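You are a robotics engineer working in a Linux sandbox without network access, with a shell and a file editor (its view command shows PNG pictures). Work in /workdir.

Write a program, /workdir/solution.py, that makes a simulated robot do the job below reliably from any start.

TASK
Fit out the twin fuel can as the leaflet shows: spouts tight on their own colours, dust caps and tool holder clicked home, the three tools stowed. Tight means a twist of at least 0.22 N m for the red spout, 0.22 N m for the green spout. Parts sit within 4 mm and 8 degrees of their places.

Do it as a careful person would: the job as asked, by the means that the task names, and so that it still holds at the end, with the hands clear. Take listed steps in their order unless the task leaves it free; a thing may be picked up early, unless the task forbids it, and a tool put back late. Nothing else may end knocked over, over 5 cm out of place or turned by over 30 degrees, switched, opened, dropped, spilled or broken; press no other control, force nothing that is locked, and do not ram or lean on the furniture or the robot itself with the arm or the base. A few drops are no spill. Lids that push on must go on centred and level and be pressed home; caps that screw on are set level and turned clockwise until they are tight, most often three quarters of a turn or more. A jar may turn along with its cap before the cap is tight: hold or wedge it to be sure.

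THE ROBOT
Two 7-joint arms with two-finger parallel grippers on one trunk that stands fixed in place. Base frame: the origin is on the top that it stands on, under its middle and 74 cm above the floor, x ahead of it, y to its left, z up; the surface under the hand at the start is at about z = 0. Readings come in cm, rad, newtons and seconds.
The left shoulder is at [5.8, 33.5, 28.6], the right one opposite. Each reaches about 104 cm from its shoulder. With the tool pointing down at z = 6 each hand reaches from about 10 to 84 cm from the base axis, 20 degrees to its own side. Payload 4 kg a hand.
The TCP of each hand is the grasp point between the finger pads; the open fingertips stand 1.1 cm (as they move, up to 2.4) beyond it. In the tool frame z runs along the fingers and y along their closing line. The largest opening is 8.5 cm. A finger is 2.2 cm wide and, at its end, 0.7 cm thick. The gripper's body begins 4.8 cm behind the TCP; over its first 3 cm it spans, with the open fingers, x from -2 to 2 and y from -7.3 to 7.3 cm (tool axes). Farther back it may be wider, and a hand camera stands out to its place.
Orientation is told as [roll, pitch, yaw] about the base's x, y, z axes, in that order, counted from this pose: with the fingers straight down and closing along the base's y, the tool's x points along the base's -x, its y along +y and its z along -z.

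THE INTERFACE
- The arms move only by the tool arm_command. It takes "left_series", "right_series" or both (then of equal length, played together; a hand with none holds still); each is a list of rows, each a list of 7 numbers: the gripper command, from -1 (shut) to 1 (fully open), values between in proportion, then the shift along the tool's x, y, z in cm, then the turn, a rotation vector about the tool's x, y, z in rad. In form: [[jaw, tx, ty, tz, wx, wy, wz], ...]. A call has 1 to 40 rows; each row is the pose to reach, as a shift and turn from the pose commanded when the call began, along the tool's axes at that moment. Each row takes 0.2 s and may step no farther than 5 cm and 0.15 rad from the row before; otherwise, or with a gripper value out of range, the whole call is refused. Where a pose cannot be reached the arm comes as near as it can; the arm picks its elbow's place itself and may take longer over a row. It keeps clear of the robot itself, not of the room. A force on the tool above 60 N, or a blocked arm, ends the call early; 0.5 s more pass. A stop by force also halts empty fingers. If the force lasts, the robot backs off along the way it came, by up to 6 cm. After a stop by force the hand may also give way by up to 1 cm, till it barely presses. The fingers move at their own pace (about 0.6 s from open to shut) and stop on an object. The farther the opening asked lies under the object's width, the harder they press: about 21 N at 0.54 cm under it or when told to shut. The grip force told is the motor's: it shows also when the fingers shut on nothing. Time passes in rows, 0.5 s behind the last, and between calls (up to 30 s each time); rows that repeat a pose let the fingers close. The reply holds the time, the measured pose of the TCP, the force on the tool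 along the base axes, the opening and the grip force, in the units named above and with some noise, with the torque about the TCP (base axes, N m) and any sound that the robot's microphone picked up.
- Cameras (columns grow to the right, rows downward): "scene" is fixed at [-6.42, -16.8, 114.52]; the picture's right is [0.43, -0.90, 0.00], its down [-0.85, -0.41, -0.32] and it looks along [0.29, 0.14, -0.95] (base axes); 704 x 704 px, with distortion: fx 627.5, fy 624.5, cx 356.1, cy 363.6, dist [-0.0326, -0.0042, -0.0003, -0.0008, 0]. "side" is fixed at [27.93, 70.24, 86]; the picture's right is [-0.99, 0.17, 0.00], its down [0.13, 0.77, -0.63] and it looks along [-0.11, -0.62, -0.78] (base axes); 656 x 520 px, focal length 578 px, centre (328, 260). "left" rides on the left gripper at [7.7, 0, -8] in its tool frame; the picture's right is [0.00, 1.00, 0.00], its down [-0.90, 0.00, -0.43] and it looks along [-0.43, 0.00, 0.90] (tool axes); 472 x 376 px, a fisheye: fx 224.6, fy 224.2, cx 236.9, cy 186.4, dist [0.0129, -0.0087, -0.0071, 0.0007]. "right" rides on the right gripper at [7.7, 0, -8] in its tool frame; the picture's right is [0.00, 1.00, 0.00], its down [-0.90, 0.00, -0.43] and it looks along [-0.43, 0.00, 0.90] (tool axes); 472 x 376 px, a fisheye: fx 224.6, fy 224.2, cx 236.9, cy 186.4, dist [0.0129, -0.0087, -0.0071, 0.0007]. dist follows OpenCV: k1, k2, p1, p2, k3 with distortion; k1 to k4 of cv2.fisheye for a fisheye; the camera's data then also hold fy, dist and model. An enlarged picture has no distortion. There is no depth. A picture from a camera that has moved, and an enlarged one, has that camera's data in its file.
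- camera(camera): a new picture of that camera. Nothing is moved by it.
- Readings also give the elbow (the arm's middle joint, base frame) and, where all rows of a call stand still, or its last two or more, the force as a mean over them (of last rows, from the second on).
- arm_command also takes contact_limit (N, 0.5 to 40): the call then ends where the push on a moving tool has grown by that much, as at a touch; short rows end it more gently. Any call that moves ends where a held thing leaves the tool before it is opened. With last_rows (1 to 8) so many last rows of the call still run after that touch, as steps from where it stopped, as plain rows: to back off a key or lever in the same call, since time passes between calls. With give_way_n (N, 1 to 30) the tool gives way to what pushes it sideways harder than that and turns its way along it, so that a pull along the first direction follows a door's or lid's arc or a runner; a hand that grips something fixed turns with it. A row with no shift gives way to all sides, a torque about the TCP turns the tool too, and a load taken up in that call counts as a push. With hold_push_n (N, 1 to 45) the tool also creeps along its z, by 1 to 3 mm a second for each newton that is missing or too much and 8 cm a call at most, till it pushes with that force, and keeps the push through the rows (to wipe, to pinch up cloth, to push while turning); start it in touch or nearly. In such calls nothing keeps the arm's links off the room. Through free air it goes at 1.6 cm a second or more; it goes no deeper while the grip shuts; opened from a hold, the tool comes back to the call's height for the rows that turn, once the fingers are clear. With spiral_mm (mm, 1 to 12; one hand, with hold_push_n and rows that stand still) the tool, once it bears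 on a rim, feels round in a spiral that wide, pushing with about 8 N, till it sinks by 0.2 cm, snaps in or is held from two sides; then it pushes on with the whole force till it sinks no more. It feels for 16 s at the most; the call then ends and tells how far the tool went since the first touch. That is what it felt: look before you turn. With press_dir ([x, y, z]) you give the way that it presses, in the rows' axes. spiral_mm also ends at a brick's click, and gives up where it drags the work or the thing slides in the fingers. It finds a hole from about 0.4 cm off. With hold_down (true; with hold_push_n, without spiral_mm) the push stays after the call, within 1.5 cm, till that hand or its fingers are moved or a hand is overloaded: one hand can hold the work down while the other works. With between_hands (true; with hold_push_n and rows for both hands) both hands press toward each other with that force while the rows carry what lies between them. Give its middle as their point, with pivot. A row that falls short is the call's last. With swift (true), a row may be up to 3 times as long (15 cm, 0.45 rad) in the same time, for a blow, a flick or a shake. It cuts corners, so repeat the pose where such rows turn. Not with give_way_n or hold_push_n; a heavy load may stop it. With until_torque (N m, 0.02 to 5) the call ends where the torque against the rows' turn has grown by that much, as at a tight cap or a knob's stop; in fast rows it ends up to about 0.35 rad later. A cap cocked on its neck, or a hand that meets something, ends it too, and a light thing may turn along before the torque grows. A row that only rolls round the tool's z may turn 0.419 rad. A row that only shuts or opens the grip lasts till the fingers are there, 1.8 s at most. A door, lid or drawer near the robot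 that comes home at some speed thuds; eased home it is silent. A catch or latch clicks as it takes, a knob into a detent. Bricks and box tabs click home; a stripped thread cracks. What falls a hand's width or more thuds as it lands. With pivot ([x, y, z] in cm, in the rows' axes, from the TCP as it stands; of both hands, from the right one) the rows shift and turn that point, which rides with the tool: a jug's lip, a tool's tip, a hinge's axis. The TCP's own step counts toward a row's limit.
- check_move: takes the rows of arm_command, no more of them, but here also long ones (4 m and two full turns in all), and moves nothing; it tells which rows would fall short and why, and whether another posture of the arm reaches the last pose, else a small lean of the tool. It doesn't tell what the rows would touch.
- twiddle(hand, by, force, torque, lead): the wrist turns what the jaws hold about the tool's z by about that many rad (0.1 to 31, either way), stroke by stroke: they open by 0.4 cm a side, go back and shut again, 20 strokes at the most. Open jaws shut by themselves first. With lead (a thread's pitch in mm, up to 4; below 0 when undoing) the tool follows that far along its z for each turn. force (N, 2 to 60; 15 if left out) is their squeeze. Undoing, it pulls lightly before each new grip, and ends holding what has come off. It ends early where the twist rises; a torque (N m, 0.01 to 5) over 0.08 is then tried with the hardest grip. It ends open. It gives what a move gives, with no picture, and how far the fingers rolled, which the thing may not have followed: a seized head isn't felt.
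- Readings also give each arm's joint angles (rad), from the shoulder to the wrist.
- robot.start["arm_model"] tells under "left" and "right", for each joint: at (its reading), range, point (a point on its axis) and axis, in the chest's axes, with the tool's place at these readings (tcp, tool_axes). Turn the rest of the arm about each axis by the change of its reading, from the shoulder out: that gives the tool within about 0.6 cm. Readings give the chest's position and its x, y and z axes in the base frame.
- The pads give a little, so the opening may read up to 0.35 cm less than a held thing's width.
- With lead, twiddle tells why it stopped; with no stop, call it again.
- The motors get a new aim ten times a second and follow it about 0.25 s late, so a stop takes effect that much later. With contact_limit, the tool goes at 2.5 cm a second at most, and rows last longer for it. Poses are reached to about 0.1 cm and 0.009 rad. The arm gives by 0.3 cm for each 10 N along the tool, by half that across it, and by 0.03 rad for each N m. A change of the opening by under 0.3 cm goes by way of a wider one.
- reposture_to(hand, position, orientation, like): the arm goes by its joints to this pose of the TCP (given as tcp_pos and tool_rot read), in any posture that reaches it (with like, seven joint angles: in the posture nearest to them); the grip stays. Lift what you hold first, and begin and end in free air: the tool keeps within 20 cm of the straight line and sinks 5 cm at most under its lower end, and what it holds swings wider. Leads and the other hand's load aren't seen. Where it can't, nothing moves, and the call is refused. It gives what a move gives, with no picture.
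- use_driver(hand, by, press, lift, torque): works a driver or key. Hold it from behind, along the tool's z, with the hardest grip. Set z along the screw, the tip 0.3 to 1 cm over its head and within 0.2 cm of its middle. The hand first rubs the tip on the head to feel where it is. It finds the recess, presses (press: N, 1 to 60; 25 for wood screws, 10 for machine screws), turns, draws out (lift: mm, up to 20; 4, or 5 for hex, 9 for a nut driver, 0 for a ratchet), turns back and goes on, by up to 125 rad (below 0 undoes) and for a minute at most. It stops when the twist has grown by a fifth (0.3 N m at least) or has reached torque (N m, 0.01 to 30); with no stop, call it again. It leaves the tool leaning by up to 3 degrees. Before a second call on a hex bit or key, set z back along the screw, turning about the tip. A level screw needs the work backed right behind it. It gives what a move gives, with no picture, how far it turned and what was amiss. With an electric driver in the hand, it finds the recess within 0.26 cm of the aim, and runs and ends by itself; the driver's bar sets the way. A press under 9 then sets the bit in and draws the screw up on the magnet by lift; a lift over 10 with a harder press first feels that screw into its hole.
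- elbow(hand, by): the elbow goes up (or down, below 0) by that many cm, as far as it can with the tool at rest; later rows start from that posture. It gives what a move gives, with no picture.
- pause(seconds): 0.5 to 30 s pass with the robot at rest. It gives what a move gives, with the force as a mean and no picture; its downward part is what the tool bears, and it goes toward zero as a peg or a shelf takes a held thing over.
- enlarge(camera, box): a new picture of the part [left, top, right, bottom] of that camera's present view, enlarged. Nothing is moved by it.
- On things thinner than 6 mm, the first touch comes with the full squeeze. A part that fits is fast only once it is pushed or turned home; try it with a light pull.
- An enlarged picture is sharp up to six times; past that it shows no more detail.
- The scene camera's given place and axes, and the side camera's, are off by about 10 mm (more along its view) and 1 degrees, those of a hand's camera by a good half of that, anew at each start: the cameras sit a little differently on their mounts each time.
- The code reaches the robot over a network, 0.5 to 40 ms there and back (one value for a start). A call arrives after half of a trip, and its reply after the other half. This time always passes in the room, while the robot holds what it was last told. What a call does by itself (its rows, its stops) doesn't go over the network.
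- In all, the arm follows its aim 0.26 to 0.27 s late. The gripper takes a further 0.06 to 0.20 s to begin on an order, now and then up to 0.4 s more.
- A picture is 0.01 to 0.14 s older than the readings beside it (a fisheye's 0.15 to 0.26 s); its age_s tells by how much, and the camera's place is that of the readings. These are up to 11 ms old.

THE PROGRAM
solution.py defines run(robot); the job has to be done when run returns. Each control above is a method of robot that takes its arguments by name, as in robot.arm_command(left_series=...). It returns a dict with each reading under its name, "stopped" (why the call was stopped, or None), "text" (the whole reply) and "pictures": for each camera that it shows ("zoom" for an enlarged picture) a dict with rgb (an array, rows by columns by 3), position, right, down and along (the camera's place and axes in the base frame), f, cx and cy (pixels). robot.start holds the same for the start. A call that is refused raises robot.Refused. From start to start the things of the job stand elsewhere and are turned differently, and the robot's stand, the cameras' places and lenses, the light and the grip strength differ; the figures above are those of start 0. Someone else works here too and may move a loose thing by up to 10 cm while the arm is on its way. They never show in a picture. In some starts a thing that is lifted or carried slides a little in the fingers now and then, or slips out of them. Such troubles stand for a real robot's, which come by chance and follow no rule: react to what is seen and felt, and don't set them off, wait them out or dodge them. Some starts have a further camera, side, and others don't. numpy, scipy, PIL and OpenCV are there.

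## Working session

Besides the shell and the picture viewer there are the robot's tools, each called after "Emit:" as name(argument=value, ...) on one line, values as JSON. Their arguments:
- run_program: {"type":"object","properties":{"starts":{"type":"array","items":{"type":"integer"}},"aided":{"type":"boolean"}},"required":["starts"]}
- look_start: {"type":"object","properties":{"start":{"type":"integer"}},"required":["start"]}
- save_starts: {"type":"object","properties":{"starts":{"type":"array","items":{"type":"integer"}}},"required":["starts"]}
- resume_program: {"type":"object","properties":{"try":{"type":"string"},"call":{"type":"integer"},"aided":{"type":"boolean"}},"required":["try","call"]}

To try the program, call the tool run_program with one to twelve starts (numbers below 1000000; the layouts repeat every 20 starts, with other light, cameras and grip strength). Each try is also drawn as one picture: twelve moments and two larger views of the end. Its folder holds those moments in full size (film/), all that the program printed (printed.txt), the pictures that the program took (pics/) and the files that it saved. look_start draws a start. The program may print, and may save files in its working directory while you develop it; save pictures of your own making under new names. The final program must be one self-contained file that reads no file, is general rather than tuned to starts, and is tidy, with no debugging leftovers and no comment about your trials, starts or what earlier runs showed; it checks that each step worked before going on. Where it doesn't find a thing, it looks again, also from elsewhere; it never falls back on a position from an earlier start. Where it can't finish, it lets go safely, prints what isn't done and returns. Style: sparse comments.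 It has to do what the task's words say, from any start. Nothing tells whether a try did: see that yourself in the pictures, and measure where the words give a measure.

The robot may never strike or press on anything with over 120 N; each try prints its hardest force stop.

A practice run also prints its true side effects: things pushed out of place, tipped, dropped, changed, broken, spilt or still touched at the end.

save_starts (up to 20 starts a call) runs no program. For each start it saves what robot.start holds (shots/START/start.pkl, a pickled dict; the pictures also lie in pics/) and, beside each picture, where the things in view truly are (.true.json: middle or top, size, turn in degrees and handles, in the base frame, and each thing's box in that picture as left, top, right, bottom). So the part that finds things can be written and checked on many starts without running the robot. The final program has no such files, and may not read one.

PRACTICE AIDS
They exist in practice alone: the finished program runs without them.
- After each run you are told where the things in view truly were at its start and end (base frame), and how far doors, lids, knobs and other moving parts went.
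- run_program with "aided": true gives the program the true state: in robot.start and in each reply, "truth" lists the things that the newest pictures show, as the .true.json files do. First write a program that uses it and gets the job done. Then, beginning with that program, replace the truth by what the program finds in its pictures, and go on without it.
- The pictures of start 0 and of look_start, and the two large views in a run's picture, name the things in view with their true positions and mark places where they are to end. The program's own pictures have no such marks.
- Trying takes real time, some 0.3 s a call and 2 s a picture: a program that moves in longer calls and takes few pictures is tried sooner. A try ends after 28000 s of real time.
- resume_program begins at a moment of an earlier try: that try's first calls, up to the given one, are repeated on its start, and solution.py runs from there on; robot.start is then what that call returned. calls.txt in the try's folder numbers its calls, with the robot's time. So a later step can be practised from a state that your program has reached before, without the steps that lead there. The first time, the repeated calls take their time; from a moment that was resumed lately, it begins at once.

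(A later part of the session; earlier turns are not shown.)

```bash
cd /workdir && cat src/20_shapes.py
```

```text
# ---------------------------------------------------------------- shapes

def circle(radius, z, x=0.0, y=0.0, step=0.22):
    """An edge is a list of rows: a point and the edge's direction there."""
    a = ring_of(max(16, int(2 * np.pi * radius / step)))
    return np.c_[x + radius * np.cos(a), y + radius * np.sin(a), z + 0 * a,
                 -np.sin(a), np.cos(a), 0 * a]


def line(start, end, step=0.22):
    start, along = np.array(start, float), np.subtract(end, start)
    count = max(2, int(norm(along) / step))
    share = (np.arange(count)[:, None] + 0.5) / count
    return np.c_[start + share * along, np.tile(along / norm(along), (count, 1))]


def polyline(corners, step=0.22):
    return np.vstack([line(a, b, step) for a, b in zip(corners, corners[1:])])


def rectangle(x, y, z, step=0.22):
    return polyline([(x[i], y[j], z) for i, j in ((0, 0), (1, 0), (1, 1), (0, 1), (0, 0))], step)


def carry_edges(pose, rows):
    return np.c_[carry(pose, rows[:, :3]), rows[:, 3:] @ pose[:3, :3].T]


def flanks(low, high, eye, step):
    """Outline of a cone about z, given by two (radius, z), as seen from eye."""
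    (r0, z0), (r1, z1) = low, high
    cosine = (r0 + (r1 - r0) / (z1 - z0) * (eye[2] - z0)) / max(np.hypot(*eye[:2]), 1e-6)
    if abs(cosine) > 0.9:
        return np.zeros((0, 6))
    sides = np.arctan2(eye[1], eye[0]) + np.array([1, -1]) * np.arccos(cosine)
    return np.vstack([line((r0 * np.cos(a), r0 * np.sin(a), z0),
                           (r1 * np.cos(a), r1 * np.sin(a), z1), step) for a in sides])


def rod(start, end, radius):
    """A cylinder as a cone with its own frame."""
    along = np.subtract(end, start)
    mount = shift(*start) @ turn("z", np.arctan2(along[1], along[0]))
    mount = mount @ turn("y", angle_between(along, (0, 0, 1)))
    return (radius, 0), (radius, norm(along)), mount, 0.4 if norm(along) > 3 else 0.2


def hull_of(solid):
    rim = solid[6] * np.c_[np.cos(ring_of(12)), np.sin(ring_of(12)), np.zeros(12)]
    return (solid[:3] + solid[3:6] * grid(*[(-1, 1)] * 3)[:, None] + rim).reshape(-1, 3)


class Shape:
    """Solids for keeping clear of a thing, edges for finding it in pictures."""

    def __init__(self, solids, edges=(), cones=(), body=None, profile=()):
        self.solids = np.array(solids)
        self.fixed_edges = np.vstack([np.zeros((0, 6)), *edges])
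        self.outline = np.vstack([self.fixed_edges, *(circle(*each) for each in profile)])[:, :3]
        self.cones = cones
        self.body = body
        self.round = bool(profile)
        reach = self.solids[:, 3:6] + np.outer(self.solids[:, 6], [1, 1, 0])
        self.low = (self.solids[:, :3] - reach).min(0)
        self.high = (self.solids[:, :3] + reach).max(0)
        self.middle = (self.low + self.high) / 2
        self.corners = grid(*zip(self.low, self.high))
        self.hulls = [hull_of(solid) for solid in self.solids]

    def edges(self, eye):
        rows = [self.fixed_edges]
        for low, high, mount, step in self.cones:
            rows.append(carry_edges(mount, flanks(low, high, carry(inv(mount), eye[None])[0], step)))
        return np.vstack(rows)

    def contains(self, points):
        if self.body:
            return self.body(points)
        return solid_distance(self.solids, points) < -0.015

    def balls(self):
        """Balls (x, y, z, radius) that cover the solids."""
        balls = []
        for solid in self.solids:
            half = solid[3:6] + [solid[6], solid[6], 0]
            radius = np.clip(half.min(), 0.6, 1.6)
            inner = np.maximum(half - radius, 0)
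            axes = [np.linspace(-h, h, int(np.ceil(1.5 * h / radius)) + 1) for h in inner]
            centres = grid(*axes) + solid[:3]
            centres = centres[solid_distance([solid], centres) < 0.1 - 0.6 * min(radius, half.min())]
            balls.append(np.c_[centres, np.full(len(centres), 1.1 * radius)])
        return np.vstack(balls)


def lathe(profile, circles, solids, bore=0.0, skip=(), steps=(0.22, 0.22)):
    """A turned part from its outer profile of (radius, z)."""
    radii, heights = np.array(profile, float).T

    def body(points):
        radius = np.hypot(points[..., 0], points[..., 1])
        outer = np.interp(points[..., 2], heights, radii, left=0, right=0)
        return (radius < outer - 0.015) & (radius > bore + 0.015)

    cones = [(a, b, np.eye(4), steps[1]) for a, b in zip(profile, profile[1:])
             if b[1] - a[1] > 0.5 and a not in skip]
    return Shape(solids, [circle(*c, step=steps[0]) for c in circles], cones, body, profile)


HALVES = {"red": (-13.24, 1.655), "green": (4.51, 13.22)}
NECK_X = {"red": -9.2, "green": 9.2}
FLANGE_TOP, NECK_TOP, RAIL_TOP = 16.7, 19.2, 15.2
HOLDER_SEAT = shift(0, -9.6, 8.5)
HOLDER_TOP = 9.8


def can_shape():
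    side, top, round_ = 6.74, 16.0, 1.34
    solids = [block(x, (-side, side), (0, top), round_) for x in HALVES.values()]
    solids += [block((-3.3, 4.85), (-6.93, 5), (1, 15.1)),
               block((-4.8, 4.2), (1.1, 3.1), (15, 21.6), 0.9),
               block((-1.5, 1.5), (-7.93, -7.58), (8.5, 14.2)),
               block((-1.0, 1.0), (-7.93, -7.58), (8.5, RAIL_TOP)),
               block((-2.2, 2.2), (-8.6, -6.9), (7.75, 8.5))]
    edges = [polyline([(-1.5, -7.93, 8.5), (-1.5, -7.93, 14.2), (-1.03, -7.93, RAIL_TOP),
                       (1.03, -7.93, RAIL_TOP), (1.5, -7.93, 14.2), (1.5, -7.93, 8.5)]),
             line((-1, -7.6, RAIL_TOP), (1, -7.6, RAIL_TOP)),
             line((-3.2, -6.93, 15.1), (4.7, -6.93, 15.1))]
    cones, cores, bores = [], [], []
    y, z = side - round_, top - round_
    for low, high in np.add(list(HALVES.values()), (round_, -round_)):
        cores.append(block((low, high), (-y, y), (0, z)))
        rim = [(low, -y, z), (high, -y, z), (high, y, z), (low, y, z)]
        for corner, following in zip(rim, rim[1:] + rim):
            cones += [rod(corner, following, round_), rod(corner, (*corner[:2], 4), round_)]
    for x in NECK_X.values():
        solids += [post(2.75, (16, FLANGE_TOP), x), post(1.87, (16, NECK_TOP), x)]
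        bores.append(post(1.6, (16, NECK_TOP + 1), x))
        edges += [circle(r, z, x) for r, z in
                  ((1.6, NECK_TOP), (1.85, NECK_TOP), (2.75, FLANGE_TOP), (2.75, 16))]
        cones.append(rod((x, 0, 17.4), (x, 0, 18.8), 1.95))

    def body(points):
        inner = np.minimum(solid_distance(cores, points) - round_, solid_distance(solids[2:], points))
        return (inner < -0.015) & (solid_distance(bores, points) > 0.015)

    return Shape(solids, edges, cones, body)


def holder_shape():
    top = HOLDER_TOP
    solids = [block((-6, 6), (-1.59, 1.59), (0, top))]
    edges = [rectangle((-6, 6), (-1.59, 1.59), top), rectangle((-6, 6), (-1.59, 1.59), 0, 0.4),
             rectangle((-2.74, 2.74), (-1.17, 1.17), top),
             circle(0.75, top, -4.5), circle(1.13, top, 4.5)]
    for side in (-1, 1):
        solids.append(block(sorted((side, 2 * side)), (1.5, 2.48), (0, 6.93)))
        edges += [line((6 * side, y, 0), (6 * side, y, top), 0.3) for y in (-1.59, 1.59)]
        edges += [line((x * side, 2.48, 0), (x * side, 2.48, 6.93), 0.4) for x in (0.97, 2.0)]
        edges.append(polyline([(2 * side, 1.6, 6.93), (2 * side, 2.48, 6.93), (side, 2.48, 6.93)]))
    return Shape(solids, edges)


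def wedge_shape():
    heights, halves = (0, 8, 11), (0.14, 1.07, 1.07)
    edges = [polyline([(x, side * y, z) for y, z in zip(halves, heights)])
             for x in (-2.59, 2.59) for side in (-1, 1)]
    edges += [rectangle((-2.59, 2.59), (-y, y), z) for y, z in ((0.14, 0), (1.07, 11))]

    def body(points):
        half = np.interp(points[..., 2], heights, halves, left=0, right=0)
        return (np.abs(points[..., 0]) < 2.57) & (np.abs(points[..., 1]) < half - 0.015)

    return Shape([block((-2.6, 2.6), (-0.6, 0.6), (0, 4)),
                  block((-2.6, 2.6), (-1.1, 1.1), (4, 11))], edges, body=body)


SPANNER_HEAD = 15.03


def spanner_shape():
    blade = np.array([(0.305, 0.05, 0), (0.375, 0.185, 1.34), (0.345, 0.305, 2.08)])
    edges = [polyline(list(blade * (x, y, 1)), 0.12) for x in (-1, 1) for y in (-1, 1)]
    edges.append(line((-0.3, 0, 0), (0.3, 0, 0), 0.08))
    for radius, ends in ((1.08, (-3.385, -1.0)), (0.92, (2.38, 0.7))):
        hexagon = [(radius * np.sin(a), SPANNER_HEAD + radius * np.cos(a))
                   for a in np.arange(7) * np.pi / 3]
        edges += [polyline([(x, *corner) for corner in hexagon], 0.25) for x in ends]
        edges += [line((ends[0], *corner), (ends[1], *corner), 0.3) for corner in hexagon[1:]]

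    def body(points):
        x, y, z = np.moveaxis(points, -1, 0)
        socket = np.interp(x, (-3.385, -1.0, -0.9, 0.6, 0.7, 2.38),
                           (1.06, 1.06, 0.83, 0.83, 0.9, 0.9), left=0, right=0)
        head = np.maximum(np.abs(y) / 0.866, 0.577 * np.abs(y) + np.abs(z - SPANNER_HEAD)) < socket
        shaft = (np.hypot(x, y) < 0.36) & (z > 2.08) & (z < SPANNER_HEAD)
        width, depth = (np.interp(z, blade[:, 2], half, left=0, right=0) for half in blade.T[:2])
        return head | shaft | (np.abs(x) < width - 0.015) & (np.abs(y) < depth - 0.015)

    return Shape([post(0.4, (0, 14)), block((-3.4, 2.4), (-1.1, 1.1), (14, 16.1))],
                 edges, [rod((0, 0, 2.08), (0, 0, 14.2), 0.38)], body)


def tray_shape(x, y, height, rests):
    """A tray of half sizes x and y; its y runs away from the robot."""
    solids = [block((-x, x), (-y, y), (0, 0.4)), *rests]
    for side in (-1, 1):
        solids.append(block((-x, x), sorted((side * y, side * (y - 0.5))), (0, height)))
        solids.append(block(sorted((side * x, side * (x - 0.5))), (-y, y), (0, height)))
    edges = [line((1.5 - x, side * y, height), (x - 1.5, side * y, height), 0.8) for side in (-1, 1)]
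    edges += [line((side * x, 1.5 - y, height), (side * x, y - 1.5, height), 0.8) for side in (-1, 1)]
    return Shape(solids, edges)


def leaflet_shape():
    solids = [block((-21, 21), (0.58 * z - 9.7, 9.7), (0, z + 2.65)) for z in np.arange(10) * 2.65]
    edges = [line((-21, y, z), (21, y, z), 1.0)
             for y, z in ((-9.6, 0.3), (-5.1, 8.9), (-0.5, 16.4), (5.6, 26.5))]
    edges += [line((x, -9.6, 0.3), (x, 5.6, 26.5), 0.6) for x in (-21, 21)]
    return Shape(solids, edges, body=lambda points: points[..., 1] > 0.58 * points[..., 2] - 9)


WALL = Shape([block((-150, 150), (0, 30), (0, 29)), block((-150, 150), (-4, 30), (26, 29)),
              block((-150, 150), (4, 30), (0, 150))],
             [line((-40, y, z), (10, y, z), 1.0) for y, z in ((-0.1, 0), (-4.03, 26), (-4.03, 29))])
LEAFLET = leaflet_shape()
CAN = can_shape()
HOLDER = holder_shape()
WEDGE = wedge_shape()
SPANNER = spanner_shape()
RING = lathe([(2.6, 0), (2.6, 0.6)], [(r, z) for r in (2.08, 2.595) for z in (0.02, 0.58)],
             [post(2.6, (0, 0.6))], bore=2.08)
STRAINER = lathe([(1.25, 0), (1.4, 2.84), (1.9, 2.85), (1.9, 3.57)],
                 [(1.9, 2.85), (1.9, 3.56), (1.337, 3.6)],
                 [post(1.4, (0, 2.85)), post(1.9, (2.85, 3.6))], skip=[(1.25, 0)])
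SPOUT = lathe([(2.45, 0), (2.45, 3.05), (1.05, 4.92), (0.95, 8.15), (1.25, 8.16), (1.25, 8.45),
               (0.85, 8.46), (0.85, 9.85), (0.7, 10)],
              [(2.45, 0), (2.44, 3.07), (1.25, 8.16), (1.25, 8.45), (0.85, 9.85), (0.55, 10)],
              [post(2.5, (0, 3.6)), post(1.7, (3.6, 4.6)), post(1.2, (4.6, 8.45)),
               post(0.85, (8.45, 10))])
CAP = lathe([(1.25, 0), (1.25, 2), (1.05, 2.2)], [(0.88, 0), (1.25, 0), (1.25, 2), (1.05, 2.2)],
            [post(1.25, (0, 2.2))])
CRAYON = lathe(*[[(0.5, 0), (0.785, 0.4), (0.785, 10.4), (0.7, 10.5)]] * 2,
               [post(0.8, (0, 10.5))], steps=(0.13, 0.3))
BLUE_TRAY = tray_shape(10, 14.5, 1.2, [
    block((x - 2.9, x + 2.9), (y - 0.25, y + 0.25), (0, 1.2))
    for x in (-4.2, 4.2) for y in (-10.05, -7.75)])
TOOL_TRAY = tray_shape(12.3, 14.5, 1.6, [
    block((-8.6, -4.6), (-1.4, -0.8), (0, 1.2)),
    *(block((-1.05, 1.45), (y - 0.35, y + 0.35), (0, 2)) for y in (-10.05, -4.35)),
    *(block((4, 9.2), (y - 0.3, y + 0.3), (0, 1.4)) for y in (-10.15, -4.3))])


class Thing:
    """Something on the table. A fitted part has a seat on the can and rides with it."""

    def __init__(self, name, shape, colour=None, pose=None):
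        self.name, self.shape, self.colour, self.pose = name, shape, colour, pose
        self.seat = self.last_place = None
        self.riders = []

    def put(self, pose):
        if self.pose is not None:
            self.last_place = self.middle()
        self.pose = pose
        for rider in self.riders:
            rider.put(None if pose is None else pose @ rider.seat)

    def middle(self, pose=None):
        return carry(self.pose if pose is None else pose, self.shape.middle[None])[0]

    def edges(self, eye):
        rows = [self.shape.edges(eye)]
        for rider in self.riders:
            rows.append(carry_edges(rider.seat, rider.edges(carry(inv(rider.seat), eye[None])[0])))
        return np.vstack(rows)
```

```bash
cd /workdir && cat src/40_vision.py; sed -n 1,163p src/30_arms.py
```

```text
# ---------------------------------------------------------------- pictures

def camera_pose(picture):
    u, _, vt = np.linalg.svd(np.c_[picture["right"], picture["down"], picture["along"]])
    pose = shift(*picture["position"])
    pose[:3, :3] = u @ vt
    return pose


class Lens:
    """A hand's fisheye camera; error is how far it sits off its given place on the tool."""

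    def __init__(self, picture):
        self.size = picture["rgb"].shape[1::-1]
        self.focal = np.array([picture["f"], picture["fy"]])
        self.centre = np.array([picture["cx"], picture["cy"]])
        self.dist = np.array(picture["dist"])
        self.nominal = None
        self.error = np.zeros(6)

    def pose(self):
        return self.nominal @ motion(self.error)

    def pixels(self, points):
        local = carry(inv(self.pose()), points)
        radius = np.maximum(norm(local[:, :2], axis=1), 1e-9)
        angle = np.minimum(np.arctan2(radius, local[:, 2]), 1.2)
        bent = angle * np.polyval(np.r_[self.dist[::-1], 1], angle ** 2)
        return self.centre + self.focal * local[:, :2] * (bent / radius)[:, None]


def sample(image, pixels):
    return cv2.remap(image, pixels.astype(np.float32), None, cv2.INTER_LINEAR)


def ramp(value, low, high):
    return np.clip((value - low) / (high - low), 0, 1)


def edge_field(image, blur):
    """Direction of the edges as a doubled angle, of length near one at a clear edge."""
    image = cv2.GaussianBlur(image, (0, 0), blur)
    dx, dy = (cv2.Sobel(image, -1, *order) * ((blur + 0.5) / 3.2) for order in ((1, 0), (0, 1)))
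    third = np.full((1, 3), 1 / 3)
    xx, yy, xy = (cv2.transform(a * b, third) for a, b in ((dx, dx), (dy, dy), (dx, dy)))
    return (np.dstack([xx - yy, 2 * xy]) / (xx + yy + 150)[..., None]).astype(np.float32)


class View:
    """An enlarged picture of a hand's camera."""

    def __init__(self, picture, lens, robot_balls, carried):
        self.image = cv2.GaussianBlur(picture["rgb"].astype(np.float32), (0, 0), 0.7)
        self.size = np.array(self.image.shape[1::-1])
        self.focal = picture["f"]
        self.centre = np.array([picture["cx"], picture["cy"]])
        self.given = camera_pose(picture)
        self.lens, self.robot_balls, self.carried = lens, robot_balls, carried

    def pose(self):
        return self.given @ motion(self.lens.error)

    def eye(self):
        return self.pose()[:3, 3]

    def pixels(self, points, camera=None):
        camera = self.pose() if camera is None else camera
        local = (points - camera[:3, 3]) @ camera[:3, :3]
        return self.centre + self.focal * local[..., :2] / np.maximum(local[..., 2:], 0.5)

    def inside(self, pixels):
        return ((pixels > 4) & (pixels < self.size - 5)).all(-1)

    def scale(self, points):
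        """Pixels to the cm at these points."""
        camera = self.pose()
        return self.focal / np.maximum((points - camera[:3, 3]) @ camera[:3, 2], 0.5)

    def normals(self, poses, rows):
        """Where the rows of an edge lie in the picture, and the direction across them."""
        pixels = self.pixels(carry(poses, rows[:, :3]))
        along = self.pixels(carry(poses, rows[:, :3] + 0.01 * rows[:, 3:])) - pixels
        along /= norm(along, axis=-1, keepdims=True) + 1e-9
        return pixels, along[..., ::-1] * [1, -1]

    def tint(self, colour):
        """How much each pixel looks like the colour, 0 to 1."""
        levels = self.image.reshape(-1, 3)[::7]
        dull = levels[np.ptp(levels, axis=1) < 0.3 * levels.max(1)]
        grey = np.median(dull if len(dull) > 500 else levels, 0) + 1
        red, green, blue = np.moveaxis((self.image + 4) / (grey + 4), -1, 0)
        most, least = np.maximum.reduce([red, green, blue]), np.minimum.reduce([red, green, blue])
        patch = np.ones((int(self.focal / 14) | 1,) * 2)
        if colour == "red":
            value = ramp(1 - green / red, 0.15, 0.4) * ramp((green - blue) / red, 0.22, 0.12)
        elif colour == "green":
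            value = ramp(1 - np.maximum(red, blue) / green, 0.04, 0.16)
        elif colour == "blue":
            value = ramp(1 - red / blue, 0.15, 0.4) * ramp(1 - green / blue, 0.03, 0.15)
        elif colour == "orange":
            value = np.maximum(ramp(green / red, 0.9, 0.8) * ramp((green - blue) / red, 0.08, 0.16),
                               ramp(blue / green, 0.76, 0.66) * ramp(red / green, 0.85, 0.93))
        elif colour == "beige":
            value = ramp(1 - blue / red, 0.08, 0.16) * ramp(green / red, 0.8, 0.88)
        elif colour == "white":
            value = ramp(least / cv2.morphologyEx(least, cv2.MORPH_OPEN, patch), 1.1, 1.5)
        else:
            value = ramp(most / cv2.morphologyEx(most, cv2.MORPH_CLOSE, patch), 0.85, 0.55)
        return value.astype(np.float32)

    def open_pixels(self, things):
        """One where neither the robot nor these things are in the picture."""
        mask = np.ones(self.size[::-1], np.float32)
        camera = self.pose()
        poses = {thing: thing.pose for thing in things} | self.carried
        hulls = [carry(pose, corners) for thing, pose in poses.items() for corners in thing.shape.hulls]
        hulls += [ball[:3] + ball[3] * BALL for ball in self.robot_balls]
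        for points in hulls:
            points = points[(points - camera[:3, 3]) @ camera[:3, 2] > 1]
            if len(points):
                pixels = np.clip(self.pixels(points, camera), -3000, 3000)
                cv2.fillConvexPoly(mask, cv2.convexHull(np.rint(pixels).astype(np.int32)), 0)
        return cv2.erode(mask, np.ones((3, 3)))

    def nearest_edges(self, pixels, normals, reach):
        """How far along each normal an edge lies, and how clear it is."""
        steps = span(reach + 3, 0.5)
        lines = pixels[:, None] + normals[:, None] * steps[:, None]
        along = (normals[:, ::-1] * [1, -1])[:, None]
        strips = np.array([sample(self.image, lines + k * along) for k in (-2, -1, 0, 1, 2)])
        slope = norm(gaussian_filter1d(strips.mean(0), 1.3, axis=1, order=1), axis=2)
        before, here, after = slope[:, :-2], slope[:, 1:-1], slope[:, 2:]
        peak = (here > before) & (here >= after) & (np.abs(steps[1:-1]) <= reach)
        worth = peak * here / (here + 4) * np.exp(-(steps[1:-1] / reach) ** 2)
        best = np.arange(len(pixels)), worth.argmax(1)
        before, here, after = before[best], here[best], after[best]
        offset = steps[1:-1][best[1]] + 0.25 * (before - after) / (before - 2 * here + after - 1e-6)
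        askew = norm(gaussian_filter1d(strips[4] - strips[0], 1.3, axis=1)[:, 1:-1][best], axis=1)
        clear = peak[best] * ramp(here, 0.7, 2.5) * ramp(askew / (8 * here + 1e-6), 0.9, 0.5)
        return np.where(peak[best], offset, 0), clear


# ---------------------------------------------------------------- finding

BALL = np.array([p / norm(p) for p in grid(*[(-1, 0, 1)] * 3) if p.any()])
SIGHT = np.r_[np.arange(0.1, 1.5, 0.08), np.arange(1.5, 6, 0.25), np.arange(6, 30, 0.6)]


def in_sight(points, eye, poses):
    """Which of the points the eye sees past the things at their poses."""
    length = norm(eye - points, axis=1, keepdims=True)
    ways = points[:, None] + (eye - points)[:, None] * np.minimum(SIGHT / length, 1)[..., None]
    seen = np.ones(len(points), bool)
    for thing, pose in poses.items():
        local = carry(inv(pose), ways)
        near = ((local > thing.shape.low) & (local < thing.shape.high)).all(-1) & seen[:, None]
        if near.any():
            near[near] = thing.shape.contains(local[near])
            seen &= ~near.any(1)
    return seen


def visible_edges(room, thing, pose, view):
    """Rows of the thing's edges that the view would show with the thing at this pose."""
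    eye = view.eye()
    rows = thing.edges(carry(inv(pose), eye[None])[0])
    rows = rows[view.inside(view.pixels(carry(pose, rows[:, :3])))]
    points = carry(pose, rows[:, :3])
    length = norm(eye - points, axis=1, keepdims=True)
    rays = (eye - points) / length
    seen = np.abs(((rows[:, 3:] @ pose[:3, :3].T) * rays).sum(1)) < 0.97
    offsets = view.robot_balls[:, :3] - points[:, None]
    ahead = np.clip((offsets * rays[:, None]).sum(-1), 0, length)
    seen &= (norm(offsets - ahead[..., None] * rays[:, None], axis=-1)
             > view.robot_balls[:, 3] + 0.05).all(1)
    poses = {other: other.pose for other in room.placed() if other.shape is not UNSEEN}
    poses |= view.carried | {thing: pose} | {rider: pose @ rider.seat for rider in thing.riders}
    return rows[seen][in_sight(points[seen], eye, poses)]


def edge_scores(view, rows, poses, step, mask=1.0):
    """For each pose, the sum of how well the picture's edges agree with the rows."""
    blur = 0.45 * step * np.median(view.scale(carry(poses[len(poses) // 2], rows[:, :3])))
    field = edge_field(view.image, float(np.clip(blur, 0.5, 8))) * np.atleast_3d(mask)
    scores = []
    for part in np.array_split(poses, len(poses) // 2000 + 1):
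        pixels, normals = view.normals(part, rows)
        x, y = np.moveaxis(normals, -1, 0)
        values = sample(field, pixels)
        scores.append((values[..., 0] * (x * x - y * y) + values[..., 1] * 2 * x * y).sum(1))
    return np.concatenate(scores)


def favourite(room, thing, views, poses, step):
    """The pose that the edges favour; all lie within sight of the middle one."""
    scores = -1e-6 * np.abs(np.arange(len(poses)) - len(poses) // 2)
    for view in views:
        rows = visible_edges(room, thing, poses[len(poses) // 2], view)
        if len(rows) > 5:
            every = len(rows) // 120 + 1
            scores += every * edge_scores(view, rows[::every], poses, step)
    return poses[scores.argmax()]


def nudges(centre, reach, step, turns=(0.0,), lifts=(0.0,)):
    """Shifts, and turns about an upright axis through the centre."""
    x, y, z, yaw = grid(span(reach, step), span(reach, step), lifts, turns).T
    return shift(*(centre + np.c_[x, y, z]).T) @ turn("z", yaw) @ shift(*-centre)


class Fit:
    """A thing's pose drawn onto the edges in the views, from a guess.

    spread is how far each of the six numbers of a motion in frame may stray from pose. With lens
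    that lens is fitted too, helped by hints: the pose that each view alone suggests. support tells
    which share of the edges was found in place, doubt what stays unsure of the six numbers.
    """

    def __init__(self, room, thing, views, pose, frame, spread, guess=None, reach=0.3,
                 lens=None, hints=()):
        self.start, self.frame, self.lens = pose, frame, lens
        self.pose = pose if guess is None else guess
        self.spread = np.r_[spread, np.repeat([1.0, 0.015], 3) if lens else []]
        self.values = np.r_[vector_of(inv(frame) @ self.pose @ inv(pose) @ frame),
                            lens.error if lens else []]
        if hints:
            self.solve([self.hinted(room, thing, *pair) for pair in zip(views, hints)])
        for share in (1, 0.7, 0.5, 0.35, 0.2, 0.15):
            if share in (1, 0.35):
                rows = [visible_edges(room, thing, self.pose, view) for view in views]
            self.solve([self.matched(*pair, share * reach) for pair in zip(views, rows)])
        matches = [self.matched(*pair, 0.06) for pair in zip(views, rows)]
        self.count = sum(map(len, rows))
        self.support = sum(match[-1].sum() for match in matches) / (self.count + 10)

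    def hinted(self, room, thing, view, pose):
        rows = visible_edges(room, thing, pose, view)
        pixels, normals = view.normals(pose, rows)
        return view, rows, pixels, normals, np.full(len(rows), 8.0), np.ones(len(rows))

    def matched(self, view, rows, reach):
        pixels, normals = view.normals(self.pose, rows)
        if not len(rows):
            return view, rows, pixels, normals, np.ones(0), np.ones(0)
        scale = np.median(view.scale(carry(self.pose, rows[:, :3])))
        offset, clear = view.nearest_edges(pixels, normals, np.clip(reach * scale, 1.5, 30))
        noise = np.full(len(rows), np.hypot(0.4, (0.01 + 0.15 * reach) * scale))
        return view, rows, pixels + offset[:, None] * normals, normals, noise, clear

    def pose_at(self, values):
        return self.frame @ motion(values[:6]) @ inv(self.frame) @ self.start

    def misses(self, matches, values):
        pose, result = self.pose_at(values), []
        for view, rows, pixels, normals, noise, _ in matches:
            camera = view.given @ motion(values[6:] if view.lens is self.lens else view.lens.error)
            miss = view.pixels(carry(pose, rows[:, :3]), camera) - pixels
            result.append((miss * normals).sum(1) / noise)
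        return np.concatenate(result)

    def solve(self, matches):
        clear = np.concatenate([match[-1] for match in matches])
        misses = self.misses(matches, self.values)
        slopes = np.array([self.misses(matches, self.values + nudge) - misses
                           for nudge in 1e-4 * np.eye(len(self.values))]).T / 1e-4
        change = np.zeros(len(self.values))
        for width in (9, 4, 2, 2):
            weighted = slopes.T * 0.25 * clear / (1 + (misses + slopes @ change) ** 2 / width) ** 1.5
            normal = weighted @ slopes + np.diag(self.spread ** -2.0)
            change = -np.linalg.solve(normal, weighted @ misses + self.values / self.spread ** 2)
        self.values = self.values + change
        self.doubt = np.sqrt(np.diag(inv(normal)))[:6]
        self.pose = self.pose_at(self.values)
        if self.lens:
            self.lens.error = self.values[6:]


CELL = 0.4
CELLS = np.dstack(np.meshgrid(38 + span(42, CELL), span(58, CELL), indexing="ij"))


class Hull:
    """Where in space wide views agree on a colour or on edges, layer by layer."""

    def __init__(self, views, hiding):
        self.views = views
        self.masks = [view.open_pixels(hiding) for view in views]
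        self.tints, self.layers = {}, {}

    def layer(self, cue, z):
        """For each cell at this height the views' mean times a weight, and that weight."""
        if (cue, z) not in self.layers:
            points, total = np.dstack([CELLS, np.full(CELLS.shape[:2], z)]), 0
            for view, mask in zip(self.views, self.masks):
                pixels = view.pixels(points).astype(np.float32)
                if cue == "edges":
                    level = sample(view.image, cv2.resize(pixels, None, fx=2, fy=2))
                    values = cv2.resize(edge_field(level, 0.5), None, fx=0.5, fy=0.5)
                else:
                    if (cue, view) not in self.tints:
                        self.tints[cue, view] = view.tint(cue)
                    values = sample(self.tints[cue, view], pixels)
                total += np.dstack([values, np.ones_like(pixels[..., 0])]) * sample(mask, pixels)[..., None]
            mean, weight = total[..., :-1] / (total[..., -1:] + 0.2), np.minimum(total[..., -1:], 2)
            self.layers[cue, z] = np.dstack([weight * (mean if cue == "edges" else mean ** 2), weight + 0.1])
        return self.layers[cue, z]

    def colour_scores(self, colour, shape, pose):
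        """Agreement within the shape less that round it, with the pose shifted to each cell."""
        corners = carry(pose, shape.corners)
        axis = span(np.abs(corners[:, :2]).max() + 1.2, CELL)
        low, high = corners[:, 2].min(), corners[:, 2].max()
        count = int(np.clip((high - low) / 0.9, 1, 5))
        sums = 0
        for z in np.round(low + (np.arange(count) + 0.5) / count * (high - low), 1):
            points = carry(inv(pose), grid(axis, axis, [z]))
            inner = shape.contains(points).reshape(len(axis), -1).astype(np.float32)
            outer = cv2.dilate(inner, np.ones((5, 5))) - inner
            sums += np.array([cv2.filter2D(self.layer(colour, z), -1, kernel,
                                           borderType=cv2.BORDER_CONSTANT) for kernel in (inner, outer)])
        within, around = sums[..., 0] / (sums[..., 1] + 1)
        return within - around

    def edge_scores(self, shape, pose):
        """Agreement with the level edges that the shape shows from above."""
        eye = carry(inv(pose), carry(pose, shape.middle[None]) + [0, 0, 50])[0]
        rows = shape.edges(eye)
        rays = (eye - rows[:, :3]) / norm(eye - rows[:, :3], axis=1, keepdims=True)
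        rows = rows[~shape.contains(rows[:, None, :3] + rays[:, None] * SIGHT[:, None]).any(1)]
        rows = carry_edges(pose, rows)
        rows = rows[(np.abs(rows[:, 5]) < 0.5) & (rows[:, 2] > rows[:, 2].max() - 3)]
        margin = int(np.abs(rows[:, :2]).max() / CELL) + 2
        padded, total = {}, 0
        for x, y, z, along_x, along_y, _ in rows[::len(rows) // 70 + 1]:
            z = round(round(z / CELL) * CELL, 1)
            if z not in padded:
                padded[z] = np.pad(self.layer("edges", z), [(margin, margin)] * 2 + [(0, 0)])
            i, j = margin + round(x / CELL), margin + round(y / CELL)
            mix = np.float32([[along_x ** 2 - along_y ** 2, -2 * along_x * along_y, 0], [0, 0, 1]])
            total += cv2.transform(padded[z][i:i + len(CELLS), j:j + CELLS.shape[1]], mix)
        return total[..., 0] / (total[..., 1] + 0.3 * min(len(rows), 70))

    def candidates(self, cues, poses, count):
        """The best few places by the cues, each a shape with a colour or "edges", and their scores."""
        scores = np.ones((len(poses), *CELLS.shape[:2]), np.float32)
        for score, pose in zip(scores, poses):
            for cue, shape in cues:
                value = (self.edge_scores(shape, pose) if cue == "edges"
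                         else self.colour_scores(cue, shape, pose))
                score *= np.maximum(value, 0) ** (1 / len(cues))
        best, found = scores.max(0), []
        for _ in range(count):
            i, j = np.unravel_index(best.argmax(), best.shape)
            found.append((best[i, j], shift(*CELLS[i, j]) @ poses[scores[:, i, j].argmax()]))
            cv2.circle(best, (int(j), int(i)), 7, -1.0, -1)
        return found
# ---------------------------------------------------------------- arm model

UPPER_ARM, FOREARM, WRIST = 42.08, 31.43, 30.95
JOINT_LOW = np.array([-3.054, -2.199, -3.054, 0.035, -3.054, -2.042, -3.054])
JOINT_HIGH = np.array([3.054, 2.199, 3.054, 2.531, 3.054, 2.042, 3.054])
SWIVELS = span(1.4, 0.35)
OPEN = 8.5


def spin(axis, angle):
    return turn(axis, angle)[..., :3, :3]


def shoulder_of(side):
    return np.array([6.0, 33.0 * side, 28.57])


def forward(side, joints):
    """Elbow, wrist and tool pose at these joint angles."""
    q = np.moveaxis(joints, -1, 0)
    upper = spin("z", -side * q[0]) @ spin("y", q[1])
    fore = upper @ spin("z", side * q[2]) @ spin("y", q[3])
    elbow = shoulder_of(side) + upper @ [0, 1.18 * side, UPPER_ARM]
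    wrist = elbow + fore @ [0, -1.3 * side, FOREARM]
    tool = turn("z", side * q[6] + np.pi)
    tool[..., :3, :3] = fore @ spin("z", side * q[4]) @ spin("y", q[5]) @ tool[..., :3, :3]
    tool[..., :3, 3] = wrist + WRIST * tool[..., :3, 2]
    return elbow, wrist, tool


def postures(side, poses):
    """Joint angles (pose, posture, 7) for each elbow place and branch; nan where too far."""
    aim = (poses[:, :3, 3] - WRIST * poses[:, :3, 2] - shoulder_of(side))[:, None]
    swivel = SWIVELS[:, None]
    found = []
    for flip in (1, -1):
        wrist = aim
        for _ in range(3):
            reach = norm(wrist, axis=-1, keepdims=True)
            out = wrist / reach
            up = [0, 0, 1] - out * out[..., 2:]
            up /= norm(up, axis=-1, keepdims=True)
            cosine = (reach ** 2 - UPPER_ARM ** 2 - FOREARM ** 2) / (2 * UPPER_ARM * FOREARM)
            bend = np.arccos(np.clip(cosine, -1, 1))
            rise = np.arctan2(FOREARM * np.sin(bend), UPPER_ARM + FOREARM * np.cos(bend))
            link = np.cos(rise) * out + np.sin(rise) * (
                np.cos(swivel) * up + np.sin(swivel) * np.cross(out, up))
            first = np.arctan2(flip * link[..., 1], flip * link[..., 0])
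            second = flip * np.arccos(np.clip(link[..., 2], -1, 1))
            upper = spin("z", first) @ spin("y", second)
            rest = np.einsum("...ji,...j->...i", upper, wrist - UPPER_ARM * link)
            third = np.arctan2(rest[..., 1], rest[..., 0])
            fore = upper @ spin("z", third) @ spin("y", bend[..., 0])
            wrist = aim - side * (1.18 * upper[..., 1] - 1.3 * fore[..., 1])
        m = np.swapaxes(fore, -1, -2) @ poses[:, None, :3, :3]
        for sign in (1, -1):
            found.append(np.stack([
                -side * first, second, side * third, bend[..., 0],
                side * np.arctan2(sign * m[..., 1, 2], sign * m[..., 0, 2]),
                sign * np.arccos(np.clip(m[..., 2, 2], -1, 1)),
                side * np.arctan2(-sign * m[..., 2, 1], sign * m[..., 2, 0])], -1))
    return np.concatenate(found, 1)


def strain(side, joints):
    """How awkward the postures given by postures() are; inf at a joint's limit."""
    slack = np.minimum(joints - JOINT_LOW, JOINT_HIGH - joints)
    slack[..., 3] = np.minimum(slack[..., 3], joints[..., 3] - 0.3)
    cost = 8 * (np.maximum(0.45 - slack, 0) ** 2).sum(-1)
    cost += 4 * np.maximum(0.35 - np.abs(joints[..., 5]), 0) ** 2
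    cost += 0.5 * np.tile(side * SWIVELS + 0.25, 4) ** 2
    cost += 0.3 * (joints[..., 1] < 0) + 0.3 * (joints[..., 5] < 0)
    return np.where(slack.min(-1) > 0.08, cost, np.inf)


def fingertip(gap):
    """How far the fingertips stand beyond the TCP."""
    return np.sqrt(32.66 - (gap / 2 - 0.6) ** 2) - 3.28


def finger_balls(gap):
    tip, pad = fingertip(gap), gap / 2
    joint = np.array([0, pad + 2.5, tip - 5.3, 1.4])
    knuckle = np.array([0, 5.7 + 0.8 * gap / OPEN, -6.55 - 2.65 * gap / OPEN, 1.4])
    balls = [(x, pad + 0.35, tip - 0.35, 0.35) for x in (-0.72, -0.25, 0.25, 0.72)]
    balls += [(x, pad + 0.68, tip - back, 0.68) for x in (-0.45, 0.45) for back in (1.1, 2, 2.9)]
    balls += [(x, pad + 1.0, tip - 4.3, 1.0) for x in (-0.9, 0.9)]
    balls = np.array(balls + [joint, (joint + knuckle) / 2, knuckle])
    return np.vstack([balls, balls * [1, -1, 1, 1]])


PALM_BALLS = np.array([(0, y, -7.0, 2.2) for y in (-2.6, 0, 2.6)])
HOUSING_BALLS = np.array(
    [(0, 0, -10.5, 4.4), (0, 0, -14.5, 4.6), (-4.0, 0, -10.5, 2.8), (8.4, 0, -10.2, 3.0),
     (5.0, 0, -10.8, 2.2), (4.8, -2.5, -15.2, 3.3), (4.8, 2.5, -15.2, 3.3)]
    + [(0, 0, -back, 5.6) for back in (19, 23, 27)])


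def gripper_balls(gap):
    return np.vstack([finger_balls(gap), PALM_BALLS, HOUSING_BALLS])


def placed(poses, balls):
    centres = carry(poses, balls[:, :3])
    return np.concatenate([centres, np.broadcast_to(balls[:, 3:], centres.shape[:-1] + (1,))], -1)


def link_balls(start, end, shares, radius):
    centres = start[..., None, :] + np.array(shares)[:, None] * (end - start)[..., None, :]
    return np.concatenate([centres, np.full(centres.shape[:-1] + (1,), radius)], -1)


def arm_balls(side, joints):
    """Balls over the upper arm and the forearm, and the tool's pose."""
    elbow, wrist, tool = forward(side, joints)
    return (link_balls(shoulder_of(side), elbow, np.linspace(0.4, 1, 6), 6.5),
            link_balls(elbow, wrist, np.linspace(0.15, 1, 7), 6.2), tool)


def gap_between(a, b):
    """Least distance between two sets of balls (..., n, 4) and (..., m, 4)."""
    squares = ((a[..., :, None, :3] ** 2).sum(-1) + (b[..., None, :, :3] ** 2).sum(-1)
               - 2 * a[..., :3] @ np.swapaxes(b[..., :3], -1, -2))
    distance = np.sqrt(np.maximum(squares, 0)) - a[..., :, None, 3] - b[..., None, :, 3]
    return distance.min((-1, -2))


TRUNK = Shape([post(5.2, (0, 5.5)), post(4, (0, 9)), block((-14, 7.8), (-3, 3), (8.5, 11.4)),
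               *(post(3, (z, z + 6), 2 - 0.36 * z) for z in range(11, 55, 6)),
               block((-35, -2), (-14, 14), (55, 90)),
               post(5.5, (0, 34), 6, 33), post(5.5, (0, 34), 6, -33)])
TRAVEL_FLOOR = 10.0
UNSEEN = Shape([block((12, 100), (-70, 70), (0, 22)), block((56, 100), (-70, 70), (0, 29)),
                block((65, 100), (-70, 70), (0, 150))])


class Room:
    """What stands where, and how far balls keep from it."""

    def __init__(self):
        self.trunk = Thing("trunk", TRUNK, pose=np.eye(4))
        self.things = [self.trunk]

    def add(self, *description):
        self.things.append(Thing(*description))
        return self.things[-1]

    def placed(self, without=()):
        return [thing for thing in self.things if thing.pose is not None and thing not in without]

    def clearance(self, balls, without=(), horizon=4.0, floor=0.0):
        centres, radii = balls[..., :3], balls[..., 3]
        x, y, z = np.moveaxis(centres, -1, 0)
        free = np.minimum.reduce([z - floor, x + 30, 85 - np.abs(y)]) - radii
        for thing in self.placed(without):
            shape = thing.shape
            local = (centres - thing.pose[:3, 3]) @ thing.pose[:3, :3]
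            outside = np.maximum(shape.low - local, local - shape.high).max(-1)
            near = outside - radii < np.minimum(free, horizon)
            if near.any():
                distance = solid_distance(shape.solids, local[near]) - radii[near]
                free[near] = np.minimum(free[near], distance)
        return np.minimum(free.min(-1), horizon)
```

```bash
cd /workdir && ls runs | tail -40 | tr '\n' ' '; echo; grep -l "make_room" runs/*/log.txt; grep -n "feel" runs/030*65*/log.txt | awk '{print}' | cut -c1-200 | tail -22
```

```text
016_start1 017_start1 018_start1 019_start1 020_start1 021_start1 022_start1 023_start10 023_start12 024_start10 024_start12 025_start20 025_start23 025_start26 025_start28 025_start31 025_start33 025_start35 025_start36 025_start37 025_start39 026_start21 026_start40 026_start44 027_start21 027_start40 027_start45 027_start52 028_start21 028_start40 028_start52 029_start21 030_start61 030_start62 030_start63 030_start65 030_start68 030_start72 030_start73 030_start78 
runs/028_start52/log.txt
59: 102  211  533    feel [0.03 0.04 1.78] l [27.79 41.75 15.01] tilt 15 F[-0.19 -0.12 -0.11] T[0.   0.05 0.02] gap 5.2 q7 -0.76 held [27.61 41.37 13.28] tilt 2.4
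63: 107  218  547    feel [0.07 0.07 1.76] l [15.89  6.96 25.41] tilt 16 F[-0.06 -0.24 -0.07] T[0.   0.03 0.  ] gap 5.2 q7 -1.62 held [15.54  6.73 23.7 ] tilt 0.5
67: 112  222  561    feel [0.1  0.07 1.74] l [15.6   6.94 22.06] tilt 16 F[-0.06  0.09  0.01] T[ 0.02 -0.03  0.  ] gap 5.2 q7 -1.68 held [15.28  6.74 20.35] tilt 0.6
89: 144  277  654    feel [-0.1   0.01  1.87] r [27.49 32.82 14.89] tilt 15 F[ 0.15  0.07 -0.27] T[ 0.   -0.02  0.01] gap 5.2 q7 -0.48 held [27.69 33.14 13.05] tilt 1.1
93: 149  284  671    feel [-0.06  0.06  1.86] r [30.65 16.33 25.65] tilt 14 F[ 0.13 -0.03 -0.06] T[ 0.03 -0.03  0.  ] gap 5.2 q7 -0.35 held [30.94 16.58 23.83] tilt 0.7
97: 154  289  691    feel [-0.08  0.03  1.87] r [30.63 16.48 22.2 ] tilt 14 F[-0.03  0.12 -0.01] T[ 0.   -0.02 -0.01] gap 5.2 q7 -0.35 held [30.88 16.76 20.37] tilt 0.3
119: 190  349  797    feel [0.95 0.03 4.7 ] l [34.71 38.32 17.31] tilt 16 F[ 0.12  0.14 -0.21] T[0.01 0.   0.  ] gap 3.74 q7 -0.88 held [34.55 37.98 12.53] tilt 0.7
123: 195  356  811    feel [1.01 0.1  4.67] l [15.61  6.99 28.51] tilt 15 F[-0.2   0.26 -0.22] T[-0.01 -0.03  0.04] gap 3.74 q7 -1.40 held [15.37  6.85 23.74] tilt 0.2
127: 200  361  826    feel [1.   0.1  4.71] l [15.53  6.86 25.09] tilt 16 F[ 0.18  0.06 -0.1 ] T[-0.02  0.   -0.02] gap 3.74 q7 -1.44 held [15.26  6.72 20.29] tilt 0.1
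149: 230  406  908    feel [0.1  0.13 4.88] l [56.86 40.39 16.95] tilt 0 F[ 0.31  0.05 -0.15] T[ 0.02  0.03 -0.02] gap 3.77 q7 -0.52 held [56.97 40.3  12.07] tilt 0.7
153: 234  412  919    feel [0.09 0.13 4.86] l [30.78 16.68 28.61] tilt 1 F[-0.13 -0.15  0.07] T[ 0.01 -0.01  0.01] gap 3.77 q7 -1.39 held [30.85 16.65 23.75] tilt 0.1
157: 239  418  939    feel [0.09 0.11 4.89] l [30.8  16.63 25.21] tilt 1 F[-0.15 -0.43  0.22] T[0.02 0.01 0.  ] gap 3.77 q7 -1.47 held [30.86 16.62 20.32] tilt 0.1
179: 273  466 1025    feel [-0.01 -0.07  7.45] l [42.95 41.39 19.73] tilt 1 F[ 0.08  0.06 -0.31] T[0. 0. 0.] gap 2.36 q7 -1.08 held [42.97 41.43 12.28] tilt 0.3
183: 279  474 1043    feel [ 0.07 -0.02  7.38] l [15.34  6.72 31.98] tilt 1 F[ 0.21 -0.15 -0.29] T[ 0.01 -0.01  0.01] gap 2.36 q7 -2.06 held [15.53  6.74 24.6 ] tilt 0.3
187: 285  480 1061    feel [ 0.07 -0.05  7.39] l [15.11  6.78 28.62] tilt 1 F[-0.01 -0.08 -0.25] T[0.01 0.   0.01] gap 2.36 q7 -2.02 held [15.24  6.86 21.23] tilt 0.3
239: 404  667 1400    feel [ 2.06 -0.05  8.76] l [64.76 35.36 20.99] tilt 15 F[-0.05  0.01 -0.7 ] T[0.01 0.   0.01] gap 2.4 q7 2.62 held [64.99 35.34 11.99] tilt 0.3
243: 409  675 1413    feel [2.07 0.05 8.83] l [31.15 15.69 33.58] tilt 15 F[-0.12 -0.1  -0.22] T[0.03 0.   0.01] gap 2.4 q7 1.41 held [31.38 15.8  24.51] tilt 0.4
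247: 415  679 1425    feel [2.12 0.03 8.73] l [31.15 15.64 30.18] tilt 15 F[ 0.11 -0.09 -0.33] T[-0.01 -0.01  0.02] gap 2.4 q7 1.39 held [31.3  15.65 21.2 ] tilt 0.3
334: 588  966 1975    feel [-0.53  0.02  2.7 ] r [22.22 32.11 15.14] tilt 0 F[-0.25 -0.05 -2.09] T[-0.04  0.19 -0.03] gap 2.43 q7 -0.45 held [21.93 31.66 12.44] tilt 22.9
338: 592  973 1992     !! feel the dust cap of the red side is not seen in the fingers
346: 596  976 2000     !! feel the dust cap of the red side is not seen in the fingers
354: 600  979 2006     !! feel the dust cap of the red side is not seen in the fingers
```

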